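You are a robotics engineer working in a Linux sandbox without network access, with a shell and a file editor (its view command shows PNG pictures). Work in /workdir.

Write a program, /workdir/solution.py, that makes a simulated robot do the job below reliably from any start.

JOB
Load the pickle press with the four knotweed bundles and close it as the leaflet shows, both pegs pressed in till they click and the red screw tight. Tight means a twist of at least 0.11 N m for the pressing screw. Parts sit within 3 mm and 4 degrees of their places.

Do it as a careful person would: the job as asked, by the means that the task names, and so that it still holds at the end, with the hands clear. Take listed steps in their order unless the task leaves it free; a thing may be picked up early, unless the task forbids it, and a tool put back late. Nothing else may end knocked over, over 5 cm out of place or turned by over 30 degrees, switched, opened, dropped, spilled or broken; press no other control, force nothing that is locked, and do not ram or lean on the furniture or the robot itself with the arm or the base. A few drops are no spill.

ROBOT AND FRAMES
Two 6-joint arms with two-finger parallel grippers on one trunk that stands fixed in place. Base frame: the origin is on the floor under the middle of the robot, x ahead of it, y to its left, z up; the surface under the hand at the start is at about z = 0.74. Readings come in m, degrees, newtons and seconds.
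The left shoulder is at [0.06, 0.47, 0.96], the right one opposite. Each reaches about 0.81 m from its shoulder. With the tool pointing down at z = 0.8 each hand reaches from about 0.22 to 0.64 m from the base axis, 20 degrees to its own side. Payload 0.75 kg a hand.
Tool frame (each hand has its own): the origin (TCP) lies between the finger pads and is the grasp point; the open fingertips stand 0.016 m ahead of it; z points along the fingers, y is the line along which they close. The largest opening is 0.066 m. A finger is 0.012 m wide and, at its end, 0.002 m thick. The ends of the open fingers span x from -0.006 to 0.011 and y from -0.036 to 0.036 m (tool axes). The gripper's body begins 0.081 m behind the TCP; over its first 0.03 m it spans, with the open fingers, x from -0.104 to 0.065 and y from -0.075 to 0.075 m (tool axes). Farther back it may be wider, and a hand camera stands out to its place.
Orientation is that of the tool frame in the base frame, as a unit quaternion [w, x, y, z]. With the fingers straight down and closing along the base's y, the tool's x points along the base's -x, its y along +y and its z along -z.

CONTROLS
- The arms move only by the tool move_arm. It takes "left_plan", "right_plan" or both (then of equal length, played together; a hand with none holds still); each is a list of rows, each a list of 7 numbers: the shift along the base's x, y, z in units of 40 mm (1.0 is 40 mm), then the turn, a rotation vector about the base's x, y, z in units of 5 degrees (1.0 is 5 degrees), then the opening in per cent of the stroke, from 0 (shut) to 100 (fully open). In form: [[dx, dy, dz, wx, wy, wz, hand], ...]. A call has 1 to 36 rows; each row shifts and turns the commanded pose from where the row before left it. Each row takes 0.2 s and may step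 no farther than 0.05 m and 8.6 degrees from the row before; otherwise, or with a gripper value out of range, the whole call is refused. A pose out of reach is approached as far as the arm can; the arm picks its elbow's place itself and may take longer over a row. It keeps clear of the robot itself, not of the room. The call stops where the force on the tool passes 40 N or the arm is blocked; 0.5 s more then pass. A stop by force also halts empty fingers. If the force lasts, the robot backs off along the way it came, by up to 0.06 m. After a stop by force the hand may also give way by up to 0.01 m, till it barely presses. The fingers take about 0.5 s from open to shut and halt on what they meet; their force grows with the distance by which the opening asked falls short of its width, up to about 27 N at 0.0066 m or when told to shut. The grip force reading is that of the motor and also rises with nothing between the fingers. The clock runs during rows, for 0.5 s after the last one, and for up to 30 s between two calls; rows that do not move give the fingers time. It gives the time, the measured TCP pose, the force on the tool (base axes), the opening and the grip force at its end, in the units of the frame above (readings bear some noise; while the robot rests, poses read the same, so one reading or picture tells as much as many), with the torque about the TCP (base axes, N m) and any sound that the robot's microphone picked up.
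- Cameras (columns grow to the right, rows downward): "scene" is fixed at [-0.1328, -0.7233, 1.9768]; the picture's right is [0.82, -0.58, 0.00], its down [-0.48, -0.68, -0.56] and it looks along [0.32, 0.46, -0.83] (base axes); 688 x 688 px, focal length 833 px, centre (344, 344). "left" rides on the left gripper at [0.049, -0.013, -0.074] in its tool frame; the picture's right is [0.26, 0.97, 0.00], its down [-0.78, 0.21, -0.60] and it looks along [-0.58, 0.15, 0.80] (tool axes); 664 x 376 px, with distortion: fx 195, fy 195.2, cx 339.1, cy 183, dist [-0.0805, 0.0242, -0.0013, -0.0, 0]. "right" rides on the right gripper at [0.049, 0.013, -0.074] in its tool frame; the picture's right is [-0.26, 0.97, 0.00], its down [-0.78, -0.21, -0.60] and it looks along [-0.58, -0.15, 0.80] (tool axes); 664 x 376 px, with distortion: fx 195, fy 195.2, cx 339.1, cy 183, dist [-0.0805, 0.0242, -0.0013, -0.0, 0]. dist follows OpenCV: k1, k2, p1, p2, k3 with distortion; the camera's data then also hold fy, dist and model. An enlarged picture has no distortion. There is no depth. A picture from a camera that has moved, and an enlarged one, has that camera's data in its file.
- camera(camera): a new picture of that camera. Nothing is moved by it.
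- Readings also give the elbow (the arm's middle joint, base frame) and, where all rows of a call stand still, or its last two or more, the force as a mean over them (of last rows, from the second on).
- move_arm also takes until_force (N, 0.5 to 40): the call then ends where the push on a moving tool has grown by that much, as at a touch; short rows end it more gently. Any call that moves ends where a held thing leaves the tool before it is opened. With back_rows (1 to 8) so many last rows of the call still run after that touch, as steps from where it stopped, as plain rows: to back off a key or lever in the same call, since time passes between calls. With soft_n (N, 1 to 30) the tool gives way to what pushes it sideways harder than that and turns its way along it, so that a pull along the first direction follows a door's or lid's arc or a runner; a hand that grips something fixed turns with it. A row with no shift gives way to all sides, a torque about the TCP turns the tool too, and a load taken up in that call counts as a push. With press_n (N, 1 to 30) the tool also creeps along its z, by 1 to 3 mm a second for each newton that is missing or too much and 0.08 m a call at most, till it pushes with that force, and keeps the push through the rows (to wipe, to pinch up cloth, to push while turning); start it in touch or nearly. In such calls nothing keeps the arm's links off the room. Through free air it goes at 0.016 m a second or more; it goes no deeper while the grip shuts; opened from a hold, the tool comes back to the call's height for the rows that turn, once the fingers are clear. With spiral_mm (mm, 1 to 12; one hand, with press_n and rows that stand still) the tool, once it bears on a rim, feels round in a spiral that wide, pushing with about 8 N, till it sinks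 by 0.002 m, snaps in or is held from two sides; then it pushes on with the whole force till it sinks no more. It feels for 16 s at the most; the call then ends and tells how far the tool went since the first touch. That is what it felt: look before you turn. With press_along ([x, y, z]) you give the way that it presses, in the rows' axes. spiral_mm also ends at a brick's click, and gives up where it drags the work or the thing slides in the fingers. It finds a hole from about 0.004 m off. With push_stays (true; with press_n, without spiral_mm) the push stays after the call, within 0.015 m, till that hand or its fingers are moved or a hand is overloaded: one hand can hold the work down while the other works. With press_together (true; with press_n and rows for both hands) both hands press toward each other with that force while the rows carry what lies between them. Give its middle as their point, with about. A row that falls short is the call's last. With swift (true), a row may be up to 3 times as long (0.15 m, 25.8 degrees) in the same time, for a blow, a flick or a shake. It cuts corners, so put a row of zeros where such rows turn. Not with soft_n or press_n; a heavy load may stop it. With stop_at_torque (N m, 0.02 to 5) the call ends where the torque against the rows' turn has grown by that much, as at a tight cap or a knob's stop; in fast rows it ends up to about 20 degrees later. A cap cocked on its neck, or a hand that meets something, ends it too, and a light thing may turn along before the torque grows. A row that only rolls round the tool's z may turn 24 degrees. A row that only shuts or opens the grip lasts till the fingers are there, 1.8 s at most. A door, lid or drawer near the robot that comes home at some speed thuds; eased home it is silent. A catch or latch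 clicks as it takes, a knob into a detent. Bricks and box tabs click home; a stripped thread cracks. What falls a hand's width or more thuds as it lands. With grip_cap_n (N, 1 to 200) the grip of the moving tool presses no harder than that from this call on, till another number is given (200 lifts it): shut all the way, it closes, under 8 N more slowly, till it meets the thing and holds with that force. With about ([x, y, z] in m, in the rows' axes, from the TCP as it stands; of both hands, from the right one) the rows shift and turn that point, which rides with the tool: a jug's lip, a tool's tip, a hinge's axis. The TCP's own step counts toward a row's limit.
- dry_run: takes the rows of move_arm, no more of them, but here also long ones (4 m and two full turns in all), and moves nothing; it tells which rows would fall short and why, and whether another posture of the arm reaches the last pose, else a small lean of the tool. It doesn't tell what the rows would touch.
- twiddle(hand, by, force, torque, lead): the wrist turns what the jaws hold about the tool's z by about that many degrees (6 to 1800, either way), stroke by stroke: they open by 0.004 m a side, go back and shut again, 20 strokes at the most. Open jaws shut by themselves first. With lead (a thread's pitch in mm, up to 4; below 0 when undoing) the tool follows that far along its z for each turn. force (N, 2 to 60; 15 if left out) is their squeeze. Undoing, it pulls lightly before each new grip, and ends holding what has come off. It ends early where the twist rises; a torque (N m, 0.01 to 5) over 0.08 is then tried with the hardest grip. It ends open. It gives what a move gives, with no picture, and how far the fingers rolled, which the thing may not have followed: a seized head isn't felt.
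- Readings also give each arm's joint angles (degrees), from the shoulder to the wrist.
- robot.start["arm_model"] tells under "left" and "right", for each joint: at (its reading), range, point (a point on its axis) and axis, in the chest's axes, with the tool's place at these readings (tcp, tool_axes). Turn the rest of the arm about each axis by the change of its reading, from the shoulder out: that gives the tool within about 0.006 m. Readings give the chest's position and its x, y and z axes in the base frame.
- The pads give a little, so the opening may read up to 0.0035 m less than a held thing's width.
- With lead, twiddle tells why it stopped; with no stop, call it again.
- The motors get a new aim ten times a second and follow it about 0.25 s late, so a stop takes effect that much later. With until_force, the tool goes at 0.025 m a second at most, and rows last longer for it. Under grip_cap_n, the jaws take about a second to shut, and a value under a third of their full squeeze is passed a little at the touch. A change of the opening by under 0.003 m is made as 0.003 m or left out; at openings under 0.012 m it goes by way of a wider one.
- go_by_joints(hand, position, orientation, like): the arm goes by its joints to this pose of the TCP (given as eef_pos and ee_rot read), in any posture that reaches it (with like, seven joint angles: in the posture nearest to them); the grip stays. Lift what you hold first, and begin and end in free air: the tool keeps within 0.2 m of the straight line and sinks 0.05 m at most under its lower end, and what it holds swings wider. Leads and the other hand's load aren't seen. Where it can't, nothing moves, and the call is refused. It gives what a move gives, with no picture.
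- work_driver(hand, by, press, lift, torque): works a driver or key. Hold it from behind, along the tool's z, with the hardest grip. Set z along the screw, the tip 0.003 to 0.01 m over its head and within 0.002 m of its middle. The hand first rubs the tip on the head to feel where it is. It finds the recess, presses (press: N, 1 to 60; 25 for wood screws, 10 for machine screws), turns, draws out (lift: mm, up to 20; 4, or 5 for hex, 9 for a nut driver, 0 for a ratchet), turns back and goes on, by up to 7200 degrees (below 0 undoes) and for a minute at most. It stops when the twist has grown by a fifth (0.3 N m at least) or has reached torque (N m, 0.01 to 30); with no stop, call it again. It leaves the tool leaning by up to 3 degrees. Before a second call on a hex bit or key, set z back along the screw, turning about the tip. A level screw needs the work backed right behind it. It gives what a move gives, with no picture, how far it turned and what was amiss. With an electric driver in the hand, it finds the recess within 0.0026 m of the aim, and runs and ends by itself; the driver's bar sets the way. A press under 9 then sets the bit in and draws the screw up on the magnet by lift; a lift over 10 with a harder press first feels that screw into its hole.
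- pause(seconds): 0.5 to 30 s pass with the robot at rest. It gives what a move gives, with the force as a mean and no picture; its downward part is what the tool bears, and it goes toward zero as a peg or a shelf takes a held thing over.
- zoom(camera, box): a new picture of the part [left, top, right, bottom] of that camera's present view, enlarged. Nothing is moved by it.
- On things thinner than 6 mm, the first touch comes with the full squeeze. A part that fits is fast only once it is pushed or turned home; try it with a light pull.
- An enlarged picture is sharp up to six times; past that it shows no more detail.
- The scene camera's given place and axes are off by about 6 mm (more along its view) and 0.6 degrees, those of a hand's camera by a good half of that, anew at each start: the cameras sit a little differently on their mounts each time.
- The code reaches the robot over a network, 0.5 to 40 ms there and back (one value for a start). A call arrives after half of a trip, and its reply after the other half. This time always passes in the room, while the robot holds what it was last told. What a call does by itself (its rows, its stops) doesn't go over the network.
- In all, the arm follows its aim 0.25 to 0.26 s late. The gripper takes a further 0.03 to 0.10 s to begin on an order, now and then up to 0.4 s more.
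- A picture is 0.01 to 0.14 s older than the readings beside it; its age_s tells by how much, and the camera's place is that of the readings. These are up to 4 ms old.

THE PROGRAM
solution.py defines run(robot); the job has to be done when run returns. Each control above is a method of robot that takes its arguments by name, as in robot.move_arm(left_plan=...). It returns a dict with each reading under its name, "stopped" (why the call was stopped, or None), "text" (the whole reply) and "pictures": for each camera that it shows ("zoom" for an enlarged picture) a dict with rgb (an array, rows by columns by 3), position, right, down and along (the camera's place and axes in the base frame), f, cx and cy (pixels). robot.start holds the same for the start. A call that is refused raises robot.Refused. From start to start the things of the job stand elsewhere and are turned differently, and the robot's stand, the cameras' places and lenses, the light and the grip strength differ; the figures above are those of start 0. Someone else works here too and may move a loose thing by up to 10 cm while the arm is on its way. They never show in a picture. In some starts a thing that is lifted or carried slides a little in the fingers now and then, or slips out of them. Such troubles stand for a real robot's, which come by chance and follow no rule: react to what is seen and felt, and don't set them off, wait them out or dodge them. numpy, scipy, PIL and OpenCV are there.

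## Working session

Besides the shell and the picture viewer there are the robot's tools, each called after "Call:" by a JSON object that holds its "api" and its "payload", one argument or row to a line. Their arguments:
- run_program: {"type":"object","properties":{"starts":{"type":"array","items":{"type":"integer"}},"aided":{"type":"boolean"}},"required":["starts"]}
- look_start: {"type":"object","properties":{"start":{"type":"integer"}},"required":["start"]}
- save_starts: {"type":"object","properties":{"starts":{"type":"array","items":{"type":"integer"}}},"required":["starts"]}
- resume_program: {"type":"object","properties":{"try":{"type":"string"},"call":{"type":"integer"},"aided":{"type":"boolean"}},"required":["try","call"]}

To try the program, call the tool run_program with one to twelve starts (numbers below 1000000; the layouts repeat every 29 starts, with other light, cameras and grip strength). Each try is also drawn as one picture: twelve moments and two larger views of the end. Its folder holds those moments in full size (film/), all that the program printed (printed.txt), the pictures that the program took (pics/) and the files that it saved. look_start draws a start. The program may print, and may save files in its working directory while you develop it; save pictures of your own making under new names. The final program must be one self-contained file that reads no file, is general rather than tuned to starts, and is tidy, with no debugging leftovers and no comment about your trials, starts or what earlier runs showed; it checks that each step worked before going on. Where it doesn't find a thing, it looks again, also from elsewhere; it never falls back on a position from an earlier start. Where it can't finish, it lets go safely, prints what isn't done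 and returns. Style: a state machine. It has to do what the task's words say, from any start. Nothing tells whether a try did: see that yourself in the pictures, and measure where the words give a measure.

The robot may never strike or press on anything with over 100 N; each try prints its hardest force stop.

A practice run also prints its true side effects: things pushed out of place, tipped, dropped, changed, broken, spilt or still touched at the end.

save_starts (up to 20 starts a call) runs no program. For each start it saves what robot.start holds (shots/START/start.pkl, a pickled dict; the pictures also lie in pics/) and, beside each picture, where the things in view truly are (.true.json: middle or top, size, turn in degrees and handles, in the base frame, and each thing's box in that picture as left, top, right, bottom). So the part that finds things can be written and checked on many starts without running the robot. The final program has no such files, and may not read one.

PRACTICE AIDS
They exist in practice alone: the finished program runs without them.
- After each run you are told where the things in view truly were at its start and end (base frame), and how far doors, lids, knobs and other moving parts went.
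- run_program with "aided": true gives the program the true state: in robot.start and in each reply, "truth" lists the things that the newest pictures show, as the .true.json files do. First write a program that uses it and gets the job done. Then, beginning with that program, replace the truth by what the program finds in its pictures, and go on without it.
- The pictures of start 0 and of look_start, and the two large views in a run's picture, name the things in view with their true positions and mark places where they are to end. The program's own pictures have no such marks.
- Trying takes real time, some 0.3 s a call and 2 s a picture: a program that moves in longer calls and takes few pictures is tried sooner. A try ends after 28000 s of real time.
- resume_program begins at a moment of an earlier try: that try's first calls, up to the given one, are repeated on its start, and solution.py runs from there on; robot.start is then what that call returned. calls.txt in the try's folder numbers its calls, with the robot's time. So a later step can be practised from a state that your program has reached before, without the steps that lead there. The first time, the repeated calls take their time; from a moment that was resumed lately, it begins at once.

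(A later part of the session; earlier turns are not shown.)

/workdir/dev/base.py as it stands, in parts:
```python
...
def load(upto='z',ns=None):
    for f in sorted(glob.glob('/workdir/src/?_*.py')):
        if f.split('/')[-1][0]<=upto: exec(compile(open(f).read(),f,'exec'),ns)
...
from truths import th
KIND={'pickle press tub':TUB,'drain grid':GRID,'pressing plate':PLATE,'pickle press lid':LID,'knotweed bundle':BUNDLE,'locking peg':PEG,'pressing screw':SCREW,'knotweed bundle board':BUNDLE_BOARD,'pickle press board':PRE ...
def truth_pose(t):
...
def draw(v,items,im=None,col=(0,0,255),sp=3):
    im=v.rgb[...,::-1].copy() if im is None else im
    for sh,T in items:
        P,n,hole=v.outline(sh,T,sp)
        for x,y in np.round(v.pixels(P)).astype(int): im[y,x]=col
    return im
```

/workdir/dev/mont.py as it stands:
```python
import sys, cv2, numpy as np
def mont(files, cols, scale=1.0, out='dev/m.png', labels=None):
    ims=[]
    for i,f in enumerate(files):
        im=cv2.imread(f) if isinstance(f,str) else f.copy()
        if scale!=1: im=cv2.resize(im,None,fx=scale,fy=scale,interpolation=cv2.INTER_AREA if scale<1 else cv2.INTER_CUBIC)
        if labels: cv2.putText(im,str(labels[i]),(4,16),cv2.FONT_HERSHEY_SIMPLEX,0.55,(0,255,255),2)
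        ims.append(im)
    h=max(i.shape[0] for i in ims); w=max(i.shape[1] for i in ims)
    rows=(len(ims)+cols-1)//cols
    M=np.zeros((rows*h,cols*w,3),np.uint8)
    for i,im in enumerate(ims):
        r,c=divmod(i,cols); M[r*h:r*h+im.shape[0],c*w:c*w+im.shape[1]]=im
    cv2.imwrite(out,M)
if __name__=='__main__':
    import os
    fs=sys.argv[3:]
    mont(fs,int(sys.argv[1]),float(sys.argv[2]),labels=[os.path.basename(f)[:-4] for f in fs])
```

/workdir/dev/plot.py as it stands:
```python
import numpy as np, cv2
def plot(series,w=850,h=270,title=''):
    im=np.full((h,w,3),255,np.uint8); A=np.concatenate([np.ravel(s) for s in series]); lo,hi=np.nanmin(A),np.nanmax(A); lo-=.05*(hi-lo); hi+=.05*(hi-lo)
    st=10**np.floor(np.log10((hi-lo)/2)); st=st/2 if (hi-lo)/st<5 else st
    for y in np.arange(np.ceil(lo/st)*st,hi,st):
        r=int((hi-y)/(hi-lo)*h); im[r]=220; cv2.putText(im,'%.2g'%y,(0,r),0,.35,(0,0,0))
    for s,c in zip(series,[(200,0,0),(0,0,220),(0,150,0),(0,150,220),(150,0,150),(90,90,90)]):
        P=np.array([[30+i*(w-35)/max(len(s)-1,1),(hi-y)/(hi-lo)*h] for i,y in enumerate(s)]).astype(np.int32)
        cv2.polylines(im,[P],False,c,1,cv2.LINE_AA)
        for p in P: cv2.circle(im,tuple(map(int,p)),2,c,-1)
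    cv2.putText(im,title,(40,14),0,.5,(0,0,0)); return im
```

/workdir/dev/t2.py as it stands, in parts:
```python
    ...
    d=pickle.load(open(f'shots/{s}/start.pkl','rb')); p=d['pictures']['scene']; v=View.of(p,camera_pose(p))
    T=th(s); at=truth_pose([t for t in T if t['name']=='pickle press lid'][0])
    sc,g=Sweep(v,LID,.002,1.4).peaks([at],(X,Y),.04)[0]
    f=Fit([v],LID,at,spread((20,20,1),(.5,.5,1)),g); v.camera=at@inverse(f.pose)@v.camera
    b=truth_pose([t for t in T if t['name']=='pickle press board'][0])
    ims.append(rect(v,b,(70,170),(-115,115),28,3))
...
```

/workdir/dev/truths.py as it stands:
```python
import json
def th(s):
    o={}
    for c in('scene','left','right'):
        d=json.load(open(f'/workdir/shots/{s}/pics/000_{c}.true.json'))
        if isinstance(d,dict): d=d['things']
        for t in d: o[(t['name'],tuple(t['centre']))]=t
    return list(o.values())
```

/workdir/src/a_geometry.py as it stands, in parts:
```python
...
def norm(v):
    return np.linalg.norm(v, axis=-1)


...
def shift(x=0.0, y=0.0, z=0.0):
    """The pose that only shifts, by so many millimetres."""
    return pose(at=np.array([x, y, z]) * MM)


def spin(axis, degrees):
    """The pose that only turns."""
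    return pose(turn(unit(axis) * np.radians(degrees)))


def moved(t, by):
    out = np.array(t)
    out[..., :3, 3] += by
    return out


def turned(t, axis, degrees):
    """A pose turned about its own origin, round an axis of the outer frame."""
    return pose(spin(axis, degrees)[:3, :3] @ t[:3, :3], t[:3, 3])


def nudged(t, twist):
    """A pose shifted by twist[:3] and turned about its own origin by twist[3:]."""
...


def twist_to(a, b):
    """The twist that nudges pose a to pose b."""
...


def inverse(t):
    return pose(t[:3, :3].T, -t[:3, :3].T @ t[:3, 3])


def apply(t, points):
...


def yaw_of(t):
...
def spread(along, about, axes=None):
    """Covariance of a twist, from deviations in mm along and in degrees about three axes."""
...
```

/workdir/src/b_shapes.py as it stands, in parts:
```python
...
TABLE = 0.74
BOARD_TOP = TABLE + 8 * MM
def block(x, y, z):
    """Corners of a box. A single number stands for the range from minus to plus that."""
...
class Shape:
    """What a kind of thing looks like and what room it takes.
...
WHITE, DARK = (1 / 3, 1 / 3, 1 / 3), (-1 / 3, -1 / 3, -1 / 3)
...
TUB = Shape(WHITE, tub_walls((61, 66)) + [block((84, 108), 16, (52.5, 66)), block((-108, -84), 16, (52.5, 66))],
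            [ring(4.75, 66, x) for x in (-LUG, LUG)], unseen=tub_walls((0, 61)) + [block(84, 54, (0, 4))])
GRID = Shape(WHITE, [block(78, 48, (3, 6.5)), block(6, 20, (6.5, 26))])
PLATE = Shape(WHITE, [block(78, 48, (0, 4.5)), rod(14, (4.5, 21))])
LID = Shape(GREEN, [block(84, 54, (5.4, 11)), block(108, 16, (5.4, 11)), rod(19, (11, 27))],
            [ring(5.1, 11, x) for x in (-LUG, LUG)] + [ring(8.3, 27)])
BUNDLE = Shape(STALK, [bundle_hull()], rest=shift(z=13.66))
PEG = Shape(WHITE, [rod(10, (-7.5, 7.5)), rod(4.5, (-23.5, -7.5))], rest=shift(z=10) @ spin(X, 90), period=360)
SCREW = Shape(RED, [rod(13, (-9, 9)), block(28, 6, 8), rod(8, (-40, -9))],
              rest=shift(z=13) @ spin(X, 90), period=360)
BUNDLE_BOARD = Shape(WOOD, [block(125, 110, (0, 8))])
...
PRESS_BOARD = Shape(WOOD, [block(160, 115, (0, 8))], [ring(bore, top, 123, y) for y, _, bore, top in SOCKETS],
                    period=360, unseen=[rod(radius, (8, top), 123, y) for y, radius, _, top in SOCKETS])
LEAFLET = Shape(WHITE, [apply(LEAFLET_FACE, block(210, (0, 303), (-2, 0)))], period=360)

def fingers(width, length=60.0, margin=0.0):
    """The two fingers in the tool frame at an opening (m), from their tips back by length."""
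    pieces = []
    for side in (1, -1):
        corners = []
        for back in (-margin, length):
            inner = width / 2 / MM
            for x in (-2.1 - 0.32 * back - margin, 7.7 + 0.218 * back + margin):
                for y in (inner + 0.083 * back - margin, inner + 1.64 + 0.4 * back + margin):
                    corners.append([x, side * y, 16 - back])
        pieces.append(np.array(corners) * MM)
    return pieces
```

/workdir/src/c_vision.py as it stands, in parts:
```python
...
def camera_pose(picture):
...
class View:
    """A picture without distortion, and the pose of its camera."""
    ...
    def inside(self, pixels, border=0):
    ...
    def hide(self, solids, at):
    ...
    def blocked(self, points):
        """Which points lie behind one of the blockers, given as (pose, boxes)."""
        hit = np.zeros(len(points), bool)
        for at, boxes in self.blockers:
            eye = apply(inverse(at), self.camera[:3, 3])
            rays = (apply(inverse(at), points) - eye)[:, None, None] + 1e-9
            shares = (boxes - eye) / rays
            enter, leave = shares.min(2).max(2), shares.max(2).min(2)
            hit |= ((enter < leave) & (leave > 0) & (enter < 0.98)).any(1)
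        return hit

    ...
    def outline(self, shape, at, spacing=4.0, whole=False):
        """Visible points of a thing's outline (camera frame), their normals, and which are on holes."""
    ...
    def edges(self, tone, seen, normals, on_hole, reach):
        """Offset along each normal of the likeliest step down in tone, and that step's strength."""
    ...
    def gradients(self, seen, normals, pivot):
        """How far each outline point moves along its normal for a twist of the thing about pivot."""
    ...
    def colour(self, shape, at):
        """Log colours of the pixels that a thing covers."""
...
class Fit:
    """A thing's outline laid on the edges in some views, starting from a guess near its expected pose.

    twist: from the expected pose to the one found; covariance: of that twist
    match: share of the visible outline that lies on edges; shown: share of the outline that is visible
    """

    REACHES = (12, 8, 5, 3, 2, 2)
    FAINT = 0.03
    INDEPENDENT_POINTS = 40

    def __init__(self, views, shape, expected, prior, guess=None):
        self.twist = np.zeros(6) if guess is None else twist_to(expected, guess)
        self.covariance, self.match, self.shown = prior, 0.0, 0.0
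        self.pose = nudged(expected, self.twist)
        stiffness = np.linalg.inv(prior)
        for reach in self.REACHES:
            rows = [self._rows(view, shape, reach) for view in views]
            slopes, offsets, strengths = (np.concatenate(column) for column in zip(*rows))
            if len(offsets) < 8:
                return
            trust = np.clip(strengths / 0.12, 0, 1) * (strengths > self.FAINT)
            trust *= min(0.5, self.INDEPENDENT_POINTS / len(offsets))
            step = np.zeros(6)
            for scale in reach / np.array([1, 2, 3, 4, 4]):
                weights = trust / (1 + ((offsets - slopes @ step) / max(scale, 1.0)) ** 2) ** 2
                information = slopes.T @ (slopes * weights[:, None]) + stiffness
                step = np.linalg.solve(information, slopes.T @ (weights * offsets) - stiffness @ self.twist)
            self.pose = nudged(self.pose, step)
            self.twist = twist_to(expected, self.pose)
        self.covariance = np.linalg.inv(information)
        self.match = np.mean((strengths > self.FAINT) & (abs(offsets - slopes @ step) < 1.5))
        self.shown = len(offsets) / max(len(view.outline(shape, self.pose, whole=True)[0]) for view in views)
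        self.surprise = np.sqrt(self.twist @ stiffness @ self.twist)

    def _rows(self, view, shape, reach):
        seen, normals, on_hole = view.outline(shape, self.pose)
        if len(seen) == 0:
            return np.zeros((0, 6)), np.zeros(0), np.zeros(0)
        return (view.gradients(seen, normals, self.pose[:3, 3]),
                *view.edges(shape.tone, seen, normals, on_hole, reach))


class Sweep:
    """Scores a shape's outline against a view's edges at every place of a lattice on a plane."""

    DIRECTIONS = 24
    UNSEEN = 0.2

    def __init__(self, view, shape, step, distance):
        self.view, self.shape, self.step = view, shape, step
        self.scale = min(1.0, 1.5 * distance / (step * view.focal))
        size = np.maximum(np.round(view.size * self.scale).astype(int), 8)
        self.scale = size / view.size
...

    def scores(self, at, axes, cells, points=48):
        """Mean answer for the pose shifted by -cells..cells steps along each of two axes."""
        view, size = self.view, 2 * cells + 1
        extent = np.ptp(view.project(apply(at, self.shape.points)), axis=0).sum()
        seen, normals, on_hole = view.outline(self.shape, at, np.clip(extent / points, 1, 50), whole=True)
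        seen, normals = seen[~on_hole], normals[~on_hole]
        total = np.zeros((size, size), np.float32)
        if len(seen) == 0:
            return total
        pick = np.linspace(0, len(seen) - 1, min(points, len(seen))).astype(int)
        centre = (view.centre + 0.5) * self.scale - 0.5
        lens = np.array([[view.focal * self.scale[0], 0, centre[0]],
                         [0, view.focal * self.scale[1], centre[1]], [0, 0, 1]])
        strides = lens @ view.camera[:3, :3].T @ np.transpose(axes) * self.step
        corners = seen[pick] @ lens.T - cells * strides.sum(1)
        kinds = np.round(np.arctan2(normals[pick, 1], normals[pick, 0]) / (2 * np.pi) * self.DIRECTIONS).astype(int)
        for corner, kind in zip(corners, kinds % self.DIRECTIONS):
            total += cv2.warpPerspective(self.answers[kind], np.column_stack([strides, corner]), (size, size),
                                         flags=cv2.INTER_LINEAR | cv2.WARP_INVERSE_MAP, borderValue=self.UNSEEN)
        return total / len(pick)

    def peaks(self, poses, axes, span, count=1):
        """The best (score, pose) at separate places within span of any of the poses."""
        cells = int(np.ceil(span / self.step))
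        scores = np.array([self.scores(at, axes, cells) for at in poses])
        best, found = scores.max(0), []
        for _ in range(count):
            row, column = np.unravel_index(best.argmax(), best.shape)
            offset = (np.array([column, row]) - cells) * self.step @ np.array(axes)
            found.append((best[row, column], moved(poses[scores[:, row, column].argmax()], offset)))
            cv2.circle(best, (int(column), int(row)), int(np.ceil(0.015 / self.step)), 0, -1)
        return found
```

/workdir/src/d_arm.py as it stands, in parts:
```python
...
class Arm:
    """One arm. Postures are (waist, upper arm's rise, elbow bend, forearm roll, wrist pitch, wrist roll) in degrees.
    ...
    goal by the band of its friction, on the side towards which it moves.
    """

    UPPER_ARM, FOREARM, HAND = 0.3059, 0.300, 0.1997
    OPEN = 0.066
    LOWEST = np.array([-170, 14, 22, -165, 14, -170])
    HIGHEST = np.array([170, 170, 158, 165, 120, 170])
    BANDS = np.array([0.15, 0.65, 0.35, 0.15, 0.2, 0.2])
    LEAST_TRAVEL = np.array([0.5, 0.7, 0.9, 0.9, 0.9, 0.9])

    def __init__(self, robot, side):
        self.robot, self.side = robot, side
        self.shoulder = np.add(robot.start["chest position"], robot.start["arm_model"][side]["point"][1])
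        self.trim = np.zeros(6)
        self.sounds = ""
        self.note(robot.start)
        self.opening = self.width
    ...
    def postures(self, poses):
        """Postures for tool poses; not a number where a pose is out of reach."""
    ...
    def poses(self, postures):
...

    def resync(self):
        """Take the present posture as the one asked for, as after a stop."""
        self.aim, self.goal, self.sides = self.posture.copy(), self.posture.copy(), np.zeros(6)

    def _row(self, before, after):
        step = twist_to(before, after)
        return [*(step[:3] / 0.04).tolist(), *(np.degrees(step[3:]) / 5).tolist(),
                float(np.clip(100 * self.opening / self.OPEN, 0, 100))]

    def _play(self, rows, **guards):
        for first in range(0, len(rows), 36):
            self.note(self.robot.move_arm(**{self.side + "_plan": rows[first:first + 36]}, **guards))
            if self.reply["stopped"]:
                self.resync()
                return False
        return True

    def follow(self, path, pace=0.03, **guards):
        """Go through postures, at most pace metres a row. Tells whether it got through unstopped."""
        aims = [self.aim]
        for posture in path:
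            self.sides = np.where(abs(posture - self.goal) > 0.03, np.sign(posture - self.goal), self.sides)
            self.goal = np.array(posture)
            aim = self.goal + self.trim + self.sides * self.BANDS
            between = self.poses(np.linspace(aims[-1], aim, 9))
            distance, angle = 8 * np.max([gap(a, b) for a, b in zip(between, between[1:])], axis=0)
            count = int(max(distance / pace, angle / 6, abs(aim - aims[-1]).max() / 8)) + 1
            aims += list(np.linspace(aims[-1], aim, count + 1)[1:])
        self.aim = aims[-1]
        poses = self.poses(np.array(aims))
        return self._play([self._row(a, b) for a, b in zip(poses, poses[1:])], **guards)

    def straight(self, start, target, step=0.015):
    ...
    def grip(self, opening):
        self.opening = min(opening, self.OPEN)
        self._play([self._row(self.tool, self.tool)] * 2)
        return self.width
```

```bash
cd /workdir
python3 - <<'E'
s=open('src/d_arm.py').read()
a=s.index('    def resync(self):'); b=s.index('    def _play(self')
s=s[:a]+'''    def resync(self):
        """Take the present pose as the one asked for, as after a stop."""
        self.commanded, self.aim, self.goal = self.tool, self.posture, self.posture
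        self.sides = np.zeros(6)

    def _row(self, target):
        """The row from the commanded pose to target, in the steps to which the robot rounds."""
        step = twist_to(self.commanded, target)
        metres, degrees = np.round(step[:3], 4), np.round(np.degrees(step[3:]), 1)
        self.commanded = nudged(self.commanded, np.r_[metres, np.radians(degrees)])
        return [*(metres / 0.04).tolist(), *(degrees / 5).tolist(),
                float(np.clip(100 * self.opening / self.OPEN, 0, 100))]

'''+s[b:]
s=s.replace('''        poses = self.poses(np.array(aims))
        return self._play([self._row(a, b) for a, b in zip(poses, poses[1:])], **guards)
''','''        return self._play([self._row(target) for target in self.poses(np.array(aims[1:]))], **guards)
''').replace("self._play([self._row(self.tool, self.tool)] * 2)","self._play([self._row(self.commanded)] * 2)")
s=s.replace("np.array([0.5, 0.7, 0.9, 0.9, 0.9, 0.9])","np.array([0.35, 0.5, 0.5, 0.5, 0.5, 0.5])")
open('src/d_arm.py','w').write(s)
E
cat > src/e_map.py <<'E'


# ---------------------------------------------------------------- cameras and the map of the table

class Thing:
    """Something on the table. Its pose is relative to its carrier (a hand or another thing) if it has one."""

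    def __init__(self, name, shape):
        self.name, self.shape = name, shape
        self.carrier, self.local = None, None

    @property
    def pose(self):
        return self.local if self.carrier is None else self.carrier.pose @ self.local

    @property
    def known(self):
        return self.local is not None and (self.carrier is None or self.carrier.known)


class Camera:
    """A camera whose readings are off by `local`: a turn about, and a shift of, the frame that it rides on."""

    known = True

    def __init__(self, robot, name, read):
        self.robot, self.name, self.read = robot, name, read
        self.lens = robot.start["pictures"][name]
        self.size = np.array(self.lens["rgb"].shape[1::-1])
        self.rated_mount = self.mount = inverse(read) @ camera_pose(self.lens)
        self.local = np.eye(4)

    def true(self, read):
        return pose(self.local[:3, :3] @ read[:3, :3], read[:3, 3] + self.local[:3, 3])

    def as_read(self, poses):
        out = moved(poses, -self.local[:3, 3])
        out[..., :3, :3] = self.local[:3, :3].T @ out[..., :3, :3]
        return out

    @property
    def pose(self):
        return self.true(self.read)

    def drift(self):
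        """Covariance by which its error may have changed since this was last asked."""
        return np.zeros((6, 6))

    def box_around(self, points):
        """The part of the plain picture that shows these points, or None."""
        seen = apply(inverse(self.pose @ self.mount), points)
        rays = seen[:, :2] / np.maximum(seen[:, 2:], 0.01)
        square = np.minimum((rays ** 2).sum(1, keepdims=True), 3.0)
        first, second = self.lens.get("dist", (0, 0))[:2]
        pixels = rays * (1 + first * square + second * square ** 2) * self.lens["f"] + (self.lens["cx"], self.lens["cy"])
        low, high = np.clip(pixels.min(0) - 3, 0, self.size), np.clip(pixels.max(0) + 3, 0, self.size)
        if (high - low).min() < 6:
            return None
        half = np.maximum(high - low, self.size / 6) / 2
        middle = np.clip((low + high) / 2, half, self.size - half)
        return np.r_[middle - half, middle + half]

    def view(self, box=None):
        box = np.r_[0, 0, self.size] if box is None else box
        picture = self.robot.zoom(camera=self.name, box=[int(round(side)) for side in box])["pictures"]["zoom"]
        self.read = camera_pose(picture) @ inverse(self.rated_mount)
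        return View.of(picture, self.pose @ self.mount)

    def wide_view(self):
        """The whole view at twice the plain picture's sharpness, pieced together from its quarters."""
        half = self.size // 2
        quarters = [self.view(np.r_[half * (i, j), half * (i + 1, j + 1)]) for j in (0, 1) for i in (0, 1)]
        whole = self.view()
        focal, centre, size = 2 * whole.focal, 2 * whole.centre + 0.5, 2 * whole.size
        rgb = cv2.resize(whole.rgb, size, interpolation=cv2.INTER_CUBIC)
        for part in quarters:
            scale = focal / part.focal
            placing = np.column_stack([scale * np.eye(2), centre - scale * part.centre])
            cv2.warpAffine(part.rgb, placing, size, rgb, cv2.INTER_LINEAR, cv2.BORDER_TRANSPARENT)
        return View(rgb, focal, centre, whole.camera)

    def mask(self, view, held=False):
        """Hide from a view what the robot itself covers."""


class Hand(Camera):
    """An arm's gripper with its camera. Its pose is that of the tool."""

    def __init__(self, robot, side):
        self.arm = Arm(robot, side)
        super().__init__(robot, side, self.arm.tool)
        self.load = None
        self.last_pose = self.read

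    def update(self):
        self.read = self.arm.tool

    def drift(self):
        distance, angle = gap(self.last_pose, self.read)
        self.last_pose = self.read
        return spread(min(12 * distance + 0.03 * angle, 4.0), min(3 * distance + 0.012 * angle, 1.2))

    def mask(self, view, held=False):
        view.hide(fingers(self.arm.width, 84, 0.8) + finger_roots(self.arm.width), self.pose)
        if self.load and not held:
            view.hide([grown(piece, 2 * MM) for piece in self.load.shape.solids], self.load.pose)

    def calibrate(self):
        """Find where the camera really sits on the hand from the outline of the fingers."""
        views, shapes = [], []
        for opening in (0.03, Arm.OPEN):
            shapes.append(Shape(DARK, fingers(self.arm.grip(opening))))
            view = self.view(self.box_around(apply(self.pose, block(22, 56, (-18, 24)))))
            view.camera = self.rated_mount
            view.blockers = [(np.eye(4), np.array([[[-0.1, -0.1, -0.05], [0.1, 0.1, -0.012]]]))]
            views.append(view)
        return views, shapes


class Map:
    """Keeps the poses of the loose things and the cameras' errors in step with one another (a Kalman filter)."""

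    def __init__(self, cameras, things):
        self.things = things
        self.slots = {item: slice(6 * i, 6 * i + 6) for i, item in enumerate([*cameras, *things])}
        self.covariance = np.zeros((6 * len(self.slots),) * 2)
        for camera in cameras:
            self.loosen(camera, spread(6, 3.5) if isinstance(camera, Hand) else spread(9, 0.7))

    def loosen(self, item, covariance):
        self.covariance[self.slots[item], self.slots[item]] += covariance

    def _riding(self, item, point):
        """How the state moves a frame at point that is fixed to item."""
        rows = np.zeros((6, len(self.covariance)))
        rows[:, self.slots[item]] = np.eye(6)
        rows[:3, self.slots[item]][:, 3:] = np.cross(np.eye(3), point - item.pose[:3, 3]).T
        return rows

    def enter(self, thing, at, covariance, beside=None):
        """Put a thing on the map as a loose one; beside names what its pose was reckoned from."""
        slot = self.slots[thing]
        self.covariance[slot], self.covariance[:, slot] = 0, 0
        if beside is not None:
            rows = self._riding(beside, at[:3, 3])
            shared = rows @ self.covariance
            self.covariance[slot], self.covariance[:, slot] = shared, shared.T
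            self.covariance[slot, slot] = shared @ rows.T
        self.loosen(thing, covariance)
        thing.carrier, thing.local = None, at

    def doubt(self, camera, thing):
        """Covariance of a loose thing's pose as seen from a camera, and the rows that give it."""
        self.loosen(camera, camera.drift())
        point = thing.pose[:3, 3]
        rows = self._riding(thing, point) - self._riding(camera, point)
        ray = point - (camera.pose @ camera.mount)[:3, 3]
        flaws = spread(0.15 + 1.0 * norm(ray), 0.3)
        flaws[:3, :3] += np.outer(ray, ray) * 0.006 ** 2
        return rows @ self.covariance @ rows.T + flaws, rows

    def absorb(self, fit, prior, rows):
        gain = self.covariance @ rows.T @ np.linalg.inv(prior)
        change = gain @ fit.twist
        self.covariance -= gain @ (prior - fit.covariance) @ gain.T
        self.covariance = (self.covariance + self.covariance.T) / 2
        for item, slot in self.slots.items():
            if item.local is not None and getattr(item, "carrier", None) is None:
                item.local = nudged(item.local, change[slot])
E
python3 - <<'E'
import pickle
d=pickle.load(open('/workdir/shots/3/start.pkl','rb'))
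print({k:v for k,v in d['pictures']['left'].items() if k!='rgb'})
E
cat > dev/t4.py <<'E'
from base import *
ims=[]
for run in ('009_start4','009_start15'):
    L=pickle.load(open(f'runs/{run}/log.pkl','rb'))
    for h in('left',):
        es=[e for e in L if e['tag']=='fingers' and e['cam']==h]
        for e in es[0::2][:3]:
            r=e['read']; w,x,y,z=r[h+'_ee_rot']; T=pose(Rotation.from_quat([x,y,z,w]).as_matrix(),r[h+'_eef_pos'])
            v=View.of(e['pic'],inverse(T)@camera_pose(e['pic'])); W=r[h+'_width']
            roots=[block((-26,26),(s*(W*500+2),s*(W*500+32)),(-85,-45)) for s in(1,-1)]
            v.rgb=(255*(v.rgb/255.)**.6).astype(np.uint8)
            im=draw(v,[(Shape(DARK,fingers(W,84,.8)),np.eye(4))],sp=2); draw(v,[(Shape(DARK,roots),np.eye(4))],im,(0,255,0),2); ims.append(im)
mont(ims,3,.9)
E
python3 dev/t4.py
```

```text
{'position': array([0.2751, 0.1287, 1.0919]), 'right': array([-0.2527,  0.9674,  0.0117]), 'down': array([0.7813, 0.197 , 0.5922]), 'along': array([ 0.5707,  0.1589, -0.8057]), 'f': 195.0, 'cx': 339.1, 'cy': 183.0, 'fy': 195.2, 'dist': array([-0.0805,  0.0242, -0.0013, -0.    ,  0.    ]), 'model': 'radial', 'age_s': 0.109}
```

View /workdir/dev/m.png

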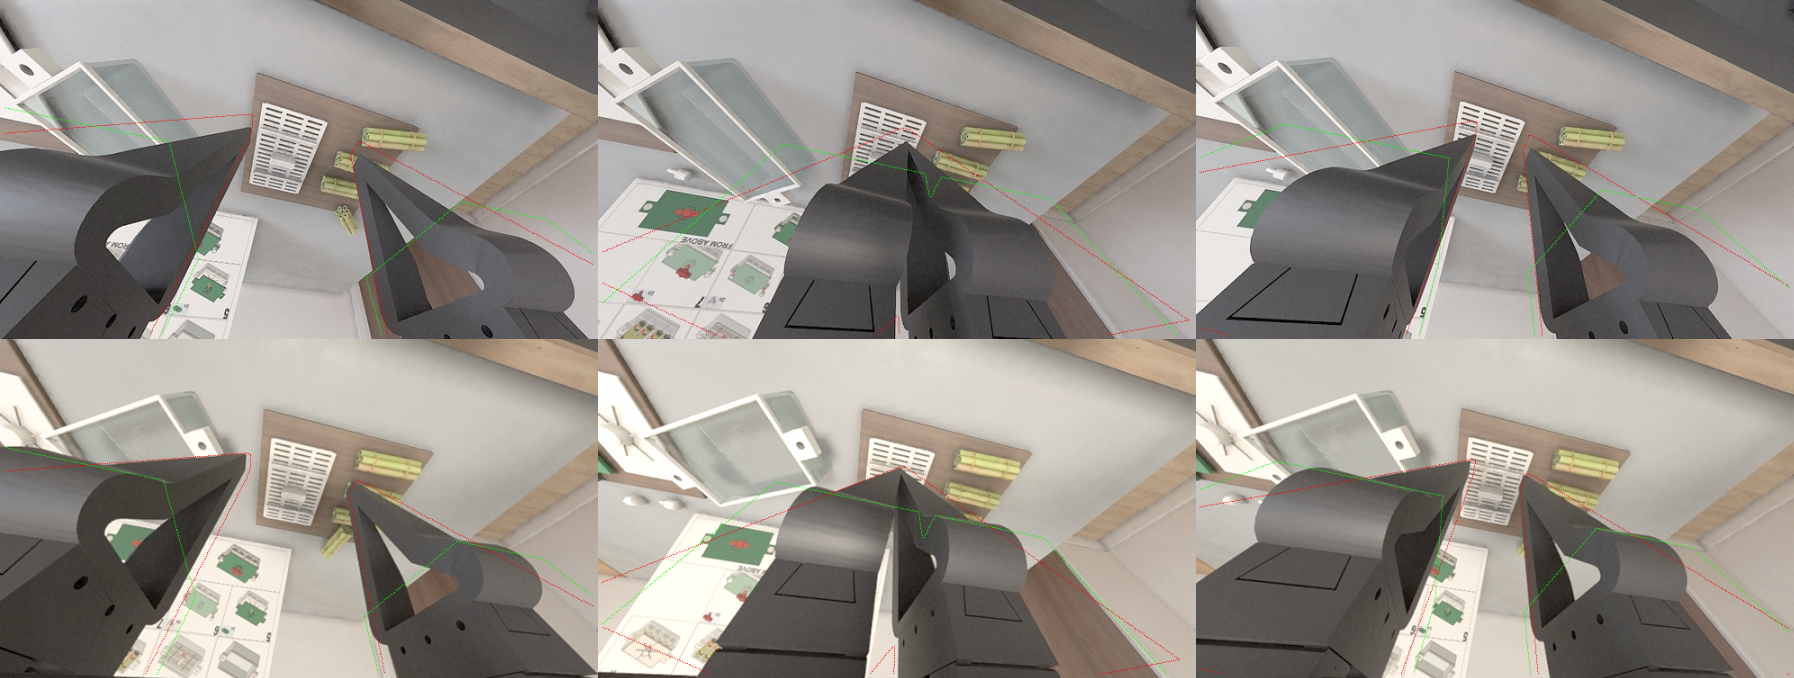

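```bash
cd /workdir && python3 - <<'E'
s=open('src/b_shapes.py').read()
a=s.index('def fingers(')
s=s[:a]+'''def fingers(width, backs=(0, 64), margin=0.0):
    """The two fingers in the tool frame at an opening (m), between two distances from their tips."""
    pieces = []
    for side in (1, -1):
        corners = []
        for back in (backs[0] - margin, backs[1]):
            inner = width / 2 / MM
            for x in (-2.1 - 0.32 * back - margin, 7.7 + 0.218 * back + margin):
                for y in (inner + 0.083 * back - margin, inner + 1.64 + 0.4 * back + margin):
                    corners.append([x, side * y, 16 - back])
        pieces.append(np.array(corners) * MM)
    return pieces


def finger_roots(width):
    inner = width / 2 / MM
    return [block(27, (side * (inner + 1), side * (inner + 25)), (-85, -47)) for side in (1, -1)]


def grown(piece, margin):
    return piece + margin * np.sign(np.round(piece - piece.mean(0), 6))
'''
open('src/b_shapes.py','w').write(s)
s=open('src/c_vision.py').read()
s=s.replace("hit |= ((enter < leave) & (leave > 0) & (enter < 0.98)).any(1)","hit |= ((enter < leave) & (leave > 0) & (enter < 1 - 2 * MM / norm(rays[:, 0]))).any(1)")
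s=s.replace("self.covariance, self.match, self.shown = prior, 0.0, 0.0","self.covariance, self.match, self.shown, self.surprise = prior, 0.0, 0.0, 0.0")
s=s.replace("def __init__(self, views, shape, expected, prior, guess=None):","def __init__(self, view, shape, expected, prior, guess=None):")
s=s.replace('''            rows = [self._rows(view, shape, reach) for view in views]
            slopes, offsets, strengths = (np.concatenate(column) for column in zip(*rows))
            if len(offsets) < 8:
                return
''','''            seen, normals, on_hole = view.outline(shape, self.pose)
            if len(seen) < 8:
                return
            slopes = view.gradients(seen, normals, self.pose[:3, 3])
            offsets, strengths = view.edges(shape.tone, seen, normals, on_hole, reach)
''').replace("max(len(view.outline(shape, self.pose, whole=True)[0]) for view in views)","max(len(view.outline(shape, self.pose, whole=True)[0]), 1)")
a=s.index("\n    def _rows(self, view"); b=s.index("\n\nclass Sweep")
s=s[:a]+s[b:]
s=s.replace("in some views,","in a view,")
open('src/c_vision.py','w').write(s)
s=open('src/e_map.py').read()
a=s.index("        view.hide(fingers(self.arm.width, 84"); b=s.index("\n\nclass Map")
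s=s[:a]+'''        view.hide(fingers(self.arm.width, margin=0.7) + finger_roots(self.arm.width), self.pose)
        if self.load and not held:
            view.hide([grown(piece, 2 * MM) for piece in self.load.shape.solids], self.load.pose)

    def calibrate(self):
        """Find where the camera really sits on the hand from the outline of the fingers."""
        tool, doubt, worst = np.eye(4), spread(3.5, 0.35), 1.0
        for opening in (Arm.OPEN, 0.03):
            width = self.arm.grip(opening)
            tips = Shape(DARK, fingers(width, (0, 30)))
            view = self.view(self.box_around(apply(self.pose, block(20, 500 * width + 20, (-14, 24)))))
            view.camera = self.rated_mount
            heights = [shift(z=z) for z in range(-9, 10)]
            guess = Sweep(view, tips, 0.7 * MM, 0.1).peaks(heights, (X, Y), 10 * MM, points=90)[0][1]
            guess = guess if opening == Arm.OPEN else tool
            view.hide(fingers(width, (29, 64), 1.5), guess)
            fit = Fit(view, tips, tool, doubt, guess)
            tool, doubt, worst = fit.pose, fit.covariance, min(worst, fit.match)
        self.mount = inverse(tool) @ self.rated_mount
        return worst > 0.65
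'''+s[b:]
s=s.replace('''    def update(self):
        self.read = self.arm.tool

''','''    @property
    def read(self):
        return self.arm.tool

    @read.setter
    def read(self, tool):
        self.arm.tool, self.arm.posture = tool, self.arm.postures(tool)

''')
open('src/e_map.py','w').write(s)
s=open('src/c_vision.py').read()
s=s.replace("def scores(self, at, axes, cells, points=48):","def scores(self, at, axes, cells, points):").replace("def peaks(self, poses, axes, span, count=1):","def peaks(self, poses, axes, span, count=1, points=48):").replace("self.scores(at, axes, cells) for","self.scores(at, axes, cells, points) for")
open('src/c_vision.py','w').write(s)
E
cat > src/f_eyes.py <<'E'


# ---------------------------------------------------------------- finding things

WORK_AREA = np.array([[0.16, -0.68], [0.86, 0.72]])
BOARDS = (BUNDLE_BOARD, PRESS_BOARD)


def looks_like(view, shape, at):
    """Whether the colours within an outline are those of the shape, as against the surroundings."""
    inner = view.colour(shape, at)
    if len(inner) < 20:
        return False
    if shape in (GRID, PLATE):
        light = inner.mean(1)
        slotted = np.mean(light < np.percentile(light, 80) - 0.3) > 0.12
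        return slotted == (shape is GRID)
    return True


class Eyes:
    """Takes pictures of things and keeps the map up to date."""

    def __init__(self, cameras, things):
        self.things = things
        self.map = Map(cameras, things)

    def support(self, points):
        """Height of the table or board under each point."""
        heights = np.full(len(points), TABLE)
        for board in self.things:
            if board.shape in BOARDS and board.known:
                over = (abs(apply(inverse(board.pose), points)[:, :2]) < board.shape.boxes[0, 1, :2]).all(1)
                heights[over] = BOARD_TOP
        return heights

    def resting(self, shape, at, level=True):
        """The pose of a thing that lies about there, and the covariance of that guess."""
        heights = np.array([TABLE])
        if shape not in (*BOARDS, LEAFLET):
            heights = self.support(apply(at, grown(shape.points, 3 * MM)))
        at = moved(at, UP * (heights.mean() + shape.rest[2, 3] - at[2, 3]))
        lean = 6 if shape.radius < 0.06 else 2.5
        if level and np.ptp(heights) == 0:
            return at, spread((60, 60, 0.6), (0.5, 6 if shape is SCREW else 0.5, 0.5), at) + spread((0, 0, 0), (0, 0, 30))
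        return at, spread((60, 60, 5), (lean, lean, 30))

    def _clear(self, camera, view, thing):
        camera.mask(view, held=thing.carrier is camera)
        view.blockers = [(other.pose, other.shape.opaque) for other in self.things
                         if other.known and other is not thing and other.shape not in BOARDS
                         and other.carrier is not camera]
        return view

    def measure(self, camera, thing, expected, prior, span, swing, frame=np.eye(3)):
        """Fit a thing in a close picture, seeking within span (m) and swing (degrees) in the frame's xy plane."""
        shape, (first, second, normal) = thing.shape, np.transpose(frame[:3, :3])
        points = apply(expected, shape.points)
        margin = span + 0.5 * np.radians(swing) * shape.radius + 2 * MM
        box = camera.box_around(np.vstack([points + margin * way for way in (first, -first, second, -second)]))
        if box is None:
            return None
        view = self._clear(camera, camera.view(box), thing)
        expected = thing.pose if thing.carrier is camera else expected
        distance = norm(expected[:3, 3] - view.camera[:3, 3])
        step = max(span / 12, 2 * distance / view.focal)
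        count = int(np.radians(swing) * shape.radius / (2 * step))
        poses = [turned(expected, normal, angle) for angle in np.linspace(-swing, swing, 2 * count + 3)[1:-1]]
        guess = Sweep(view, shape, step, distance).peaks(poses, (first, second), span)[0][1]
        fit = Fit(view, shape, expected, prior, guess)
        fit.view = view
        return fit

    @staticmethod
    def convincing(fit, least=0.55):
        return fit is not None and fit.match >= least and fit.shown >= 0.2 and fit.surprise < 6

    def observe(self, camera, thing):
        """Look for a loose thing where the map has it, and correct the map. Tells whether it is there."""
        for _ in range(2):
            prior, rows = self.map.doubt(camera, thing)
            span = np.clip(3 * np.sqrt(np.linalg.eigvalsh(prior[:2, :2])[-1]), 3 * MM, 0.05)
            swing = np.clip(3 * np.degrees(np.sqrt(prior[5, 5])), 1, 25)
            fit = self.measure(camera, thing, thing.pose, prior, span, swing)
            if not self.convincing(fit):
                return False
            self.map.absorb(fit, prior, rows)
            if span < 0.4 * thing.shape.radius:
                break
        return True

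    def candidates(self, view, shape, area):
        """Likely poses (score, pose) of a shape lying within an area, the best first."""
        eye = view.camera[:3, 3]
        cell = np.clip(0.3 * (eye[2] - TABLE), 0.06, 0.36)
        step = max(2 * MM, shape.radius / (36 if shape is TUB else 22))
        yaws = np.arange(0, shape.period, min(np.degrees(2 * step / shape.radius), 12))
        counts = np.ceil((area[1] - area[0]) / cell).astype(int)
        half = (area[1] - area[0]) / counts / 2
        sweeps, found = {}, []
        for index in np.ndindex(*counts):
            middle = np.r_[area[0] + (2 * np.array(index) + 1) * half, TABLE + 4 * MM]
            seen = apply(inverse(view.camera), middle)
            if seen[2] < 0.04 or not view.inside(view.pixels(seen), -cell * view.focal / seen[2] / 2):
                continue
            band = round(2 * np.log2(seen[2]))
            if band not in sweeps:
                sweeps[band] = Sweep(view, shape, step, 2 ** (band / 2))
            poses = [moved(spin(UP, yaw) @ shape.rest, middle) for yaw in yaws]
            found += sweeps[band].peaks(poses, (X, Y), half.max(), 4, 24 if shape.radius < 0.06 else 48)
        return sorted((peak for peak in found if peak[0] > 0.28), key=lambda peak: -peak[0])

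    def _taken(self, shape, at):
        return any(other.known and other.shape is shape and norm(other.pose[:3, 3] - at[:3, 3]) < 0.018
                   for other in self.things)

    def confirm(self, camera, thing, at):
        """Take a close look at a candidate, and put the thing on the map if that is what it is."""
        shape = thing.shape
        expected, prior = self.resting(shape, at)
        prior = prior + self.map.height_doubt(camera)
        fit = self.measure(camera, thing, expected, prior, 8 * MM + 0.08 * shape.radius, 15 if shape.radius < 0.06 else 4)
        if fit is None:
            return False
        options = [(fit.match + 0.1, fit, True)]
        for level, flip in [(False, 0)] + [(True, 180)] * (shape is PRESS_BOARD):
            expected, prior = self.resting(shape, turned(fit.pose, UP, flip), level)
            other = Fit(fit.view, shape, expected, prior + self.map.height_doubt(camera), turned(fit.pose, UP, flip))
            options.append((other.match + 0.1 * level, other, level))
        _, best, level = max(options, key=lambda option: option[0])
        if not (self.convincing(best, 0.62) and best.shown > 0.4 and looks_like(fit.view, shape, best.pose)):
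            return False
        if self._taken(shape, best.pose):
            return False
        flat = moved(spin(UP, yaw_of(best.pose)) @ shape.rest, best.pose[:3, 3])
        self.map.enter(thing, *self.resting(shape, flat, level))
        prior, rows = self.map.doubt(camera, thing)
        self.map.absorb(Fit(fit.view, shape, thing.pose, prior, best.pose), prior, rows)
        return True

    def search(self, camera, things, area=WORK_AREA):
        """Look over an area for things whose places are not known. Tells whether all were found."""
        view = camera.wide_view()
        camera.mask(view)
        for shape in dict.fromkeys(thing.shape for thing in things):
            missing = [thing for thing in things if thing.shape is shape and not thing.known]
            view.blockers = [(other.pose, other.shape.opaque) for other in self.things
                             if other.known and other.shape is LEAFLET]
            tried = []
            for _, at in self.candidates(view, shape, area) if missing else []:
                spot = at[:3, 3]
                if self._taken(shape, at) or view.blocked(spot[None])[0] or any(norm(spot - p) < 0.015 for p in tried):
                    continue
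                tried.append(spot)
                if self.confirm(camera, missing[0], at):
                    missing.pop(0)
                if not missing or len(tried) >= 8:
                    break
        return all(thing.known for thing in things)
E
python3 - <<'E'
s=open('/workdir/src/e_map.py').read()
s=s.replace('''    def doubt(self, camera, thing):''','''    def height_doubt(self, camera):
        """What a camera's error adds to the covariance of a guess that a thing lies flat at some height."""
        self.loosen(camera, camera.drift())
        own = self.covariance[self.slots[camera], self.slots[camera]]
        return np.diag(np.diag(own) * [0, 0, 2, 1, 1, 0])

    def doubt(self, camera, thing):''')
open('/workdir/src/e_map.py','w').write(s)
s=open('/workdir/src/f_eyes.py').read()
s=s.replace('''            return at, spread((60, 60, 0.6), (0.5, 6 if shape is SCREW else 0.5, 0.5), at) + spread((0, 0, 0), (0, 0, 30))
''','''            return at, spread((60, 60, 0.6), (0.4, 0.4, 30)) + spread(0, (0, 0, 7 * (shape is SCREW)), at)
''')
open('/workdir/src/f_eyes.py','w').write(s)
E
cat > dev/hook.py <<'E'
"""development logging: wraps robot and some methods; exec'd in the solution's namespace"""
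import os, time, pickle
np.set_printoptions(precision=2,suppress=True,linewidth=170)
class Dev:
    truth={}; n=0; calls=0; clock=0; log=None; keep=True; t0=time.time()
def say(*a):
    if Dev.log is None: Dev.log=open('dev.txt','w')
    print('[%d %.0f]'%(Dev.calls,Dev.clock),*a,file=Dev.log,flush=True)
KIND={'pickle press tub':TUB,'drain grid':GRID,'pressing plate':PLATE,'pickle press lid':LID,'knotweed bundle':BUNDLE,'locking peg':PEG,'pressing screw':SCREW,'knotweed bundle board':BUNDLE_BOARD,'pickle press board':PRESS_BOARD,'pickle press leaflet':LEAFLET}
def truth_pose(t):
    sh=KIND[t['name']]; R=spin(UP,t['yaw'])
    if t['tilt']>45 and sh is not BUNDLE: R=R@spin(X,t['tilt'])
    T=moved(R,np.array(t['centre']))
    if sh is BUNDLE or (sh is PEG and t['tilt']>45): return T
    if sh is PEG: return T@shift(z=8)
    if sh is SCREW: return T@shift(z=15.5)
    return T@shift(z=-t['size'][2]*500)
def versus(shape,at):
    c=[truth_pose(t) for t in Dev.truth.get(shape,[])]
    if not c: return ''
    T=min(c,key=lambda T:norm(T[:3,3]-at[:3,3])); p=at@shift(z=-8) if shape is PEG and T[2,2]>.99 and at[2,2]<.5 else at
    return 'err %s yaw %.1f'%(((p[:3,3]-T[:3,3])*1000).round(1),(yaw_of(at)-yaw_of(T)+90)%180-90)
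class Spy:
    def __init__(s,r): s.r=r; s.start=r.start; s.Refused=r.Refused; s.take(r.start)
    def take(s,r):
        Dev.clock=r.get('clock',Dev.clock); new={}
        for t in r.get('truth') or []:
            if t['name'] in KIND: new.setdefault(KIND[t['name']],[]).append(t)
        for k,v in new.items():
            old=[o for o in Dev.truth.get(k,[]) if all(norm(np.subtract(o['centre'],t['centre']))>.015 for t in v)]
            Dev.truth[k]=(v+old)[:{BUNDLE:4,PEG:2}.get(k,1)]
        if r.get('stopped'): say('STOP',r['stopped'])
        for k in r:
            if 'sound' in k or 'heard' in k: say('SOUND',k,r[k])
        return r
    def __getattr__(s,n):
        def f(**k):
            r=getattr(s.r,n)(**k); Dev.calls+=1; return s.take(r)
        return f
def snap(view,items,tag):
    im=view.rgb[...,::-1].copy()
    im[(view.hidden>0)&((np.add.outer(np.arange(im.shape[0]),np.arange(im.shape[1]))%12)==0)]=(160,60,0)
    for sh,T,col in items:
        P,n,hole=view.outline(sh,T,4)
        for x,y in np.round(view.pixels(P)).astype(int): im[y:y+2,x:x+1]=col
    os.makedirs('v',exist_ok=True); cv2.imwrite('v/%04d_%s.jpg'%(Dev.calls,tag.replace(' ','_')),im,[1,88])
def wrap_method(cls,name,after):
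    old=getattr(cls,name)
    def new(self,*a,**k):
        r=old(self,*a,**k); after(self,r,*a,**k); return r
    setattr(cls,name,new)
def _m(self,fit,camera,thing,expected,prior,span,swing,*a,**k):
    if fit is None: return say(' measure',camera.name,thing.name,'not in view')
    say(' measure %s %s span %.0f/%.0f match %.2f shown %.2f surp %.1f'%(camera.name,thing.name,span*1000,swing,fit.match,fit.shown,fit.surprise),(fit.twist*np.r_[[1000]*3,[57.3]*3]).round(1),versus(thing.shape,fit.pose))
    if Dev.keep: snap(fit.view,[(thing.shape,expected,(0,200,255)),(thing.shape,fit.pose,(0,0,255))],camera.name+'_'+thing.name)
wrap_method(Eyes,'measure',_m)
wrap_method(Eyes,'confirm',lambda s,r,cam,t,at: say('confirm',t.name,r,at[:3,3].round(3)))
wrap_method(Eyes,'candidates',lambda s,r,*a: say('cands',np.array([x[0] for x in r[:8]]),'t %.0f'%(time.time()-Dev.t0)))
wrap_method(Hand,'calibrate',lambda s,r: say('calib',s.name,r,(twist_to(s.rated_mount,s.mount)*np.r_[[1000]*3,[57.3]*3]).round(2)))
E
cat > solution.py <<'E'
import glob
for f in sorted(glob.glob('/workdir/src/?_*.py'))+['/workdir/dev/hook.py']: exec(compile(open(f).read(),f,'exec'),globals())
DOWN=spin(Y,180)
def run(robot):
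    robot=Spy(robot)
    hands=[Hand(robot,s) for s in('left','right')]; scene=Camera(robot,'scene',camera_pose(robot.start['pictures']['scene']))
    things=[Thing(n,s) for n,s in [('leaflet',LEAFLET),('bboard',BUNDLE_BOARD),('pboard',PRESS_BOARD),('tub',TUB),('lid',LID),('grid',GRID),('plate',PLATE),('screw',SCREW)]+[('bundle%d'%i,BUNDLE) for i in range(4)]+[('peg%d'%i,PEG) for i in range(2)]]
    eyes=Eyes([scene]+hands,things)
    for h,s in zip(hands,(1,-1)):
        h.calibrate(); h.arm.opening=.066
        h.arm.follow([h.arm.postures(moved(spin(UP,-80*s)@DOWN,[.08,s*.24,1.0]))])
    eyes.search(scene,things)
    print([t.name for t in things if not t.known])
    for t in things:
        if t.known: say(t.name,versus(t.shape,t.pose))
E
```

```text
(no output)
```

Call:
{"api": "run_program", "payload": {
  "starts": [1],
  "aided": true
}}

```text
start 1: the program ran to its end; ended at 28 s after 32 calls; force stops 0; side effects: none; picture: runs/016_start1/film.png
truly, at the start (base frame, m): pickle press tub middle [0.404, -0.026, 0.773], turned -180.0 degrees; drain grid middle [0.378, 0.15, 0.76], turned 117.0 degrees; knotweed bundle middle [0.518, 0.332, 0.759], turned -79.0 degrees; knotweed bundle middle [0.363, 0.35, 0.762], turned 0.0 degrees; knotweed bundle middle [0.417, 0.347, 0.762], turned 3.0 degrees; knotweed bundle middle [0.547, 0.179, 0.754], turned -165.0 degrees; pressing plate middle [0.41, -0.189, 0.758], turned 0.0 degrees; pickle press lid middle [0.41, -0.309, 0.761], turned 0.0 degrees; locking peg middle [0.622, -0.484, 0.75], turned 127.0 degrees; locking peg middle [0.477, -0.515, 0.75], turned 159.0 degrees; pressing screw middle [0.449, -0.441, 0.761], turned -88.0 degrees; knotweed bundle board middle [0.392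, 0.286, 0.744], turned -88.0 degrees; pickle press leaflet middle [0.682, 0.005, 0.873], turned -84.0 degrees; pickle press board middle [0.41, -0.293, 0.754], turned -90.0 degrees
truly, at the end (base frame, m): pickle press tub middle [0.404, -0.026, 0.773], turned -180.0 degrees; drain grid middle [0.378, 0.15, 0.76], turned 117.0 degrees; knotweed bundle middle [0.518, 0.332, 0.759], turned -79.0 degrees; knotweed bundle middle [0.363, 0.35, 0.762], turned 0.0 degrees; knotweed bundle middle [0.417, 0.347, 0.762], turned 3.0 degrees; knotweed bundle middle [0.547, 0.179, 0.754], turned -165.0 degrees; pressing plate middle [0.41, -0.189, 0.758], turned 0.0 degrees; pickle press lid middle [0.41, -0.309, 0.761], turned 0.0 degrees; locking peg middle [0.622, -0.484, 0.75], turned 127.0 degrees; locking peg middle [0.477, -0.515, 0.75], turned 159.0 degrees; pressing screw middle [0.449, -0.441, 0.761], turned -88.0 degrees; knotweed bundle board middle [0.392, 0.286, 0.744], turned -88.0 degrees; pickle press board middle [0.41, -0.293, 0.754], turned -90.0 degrees
['screw', 'bundle3']
```

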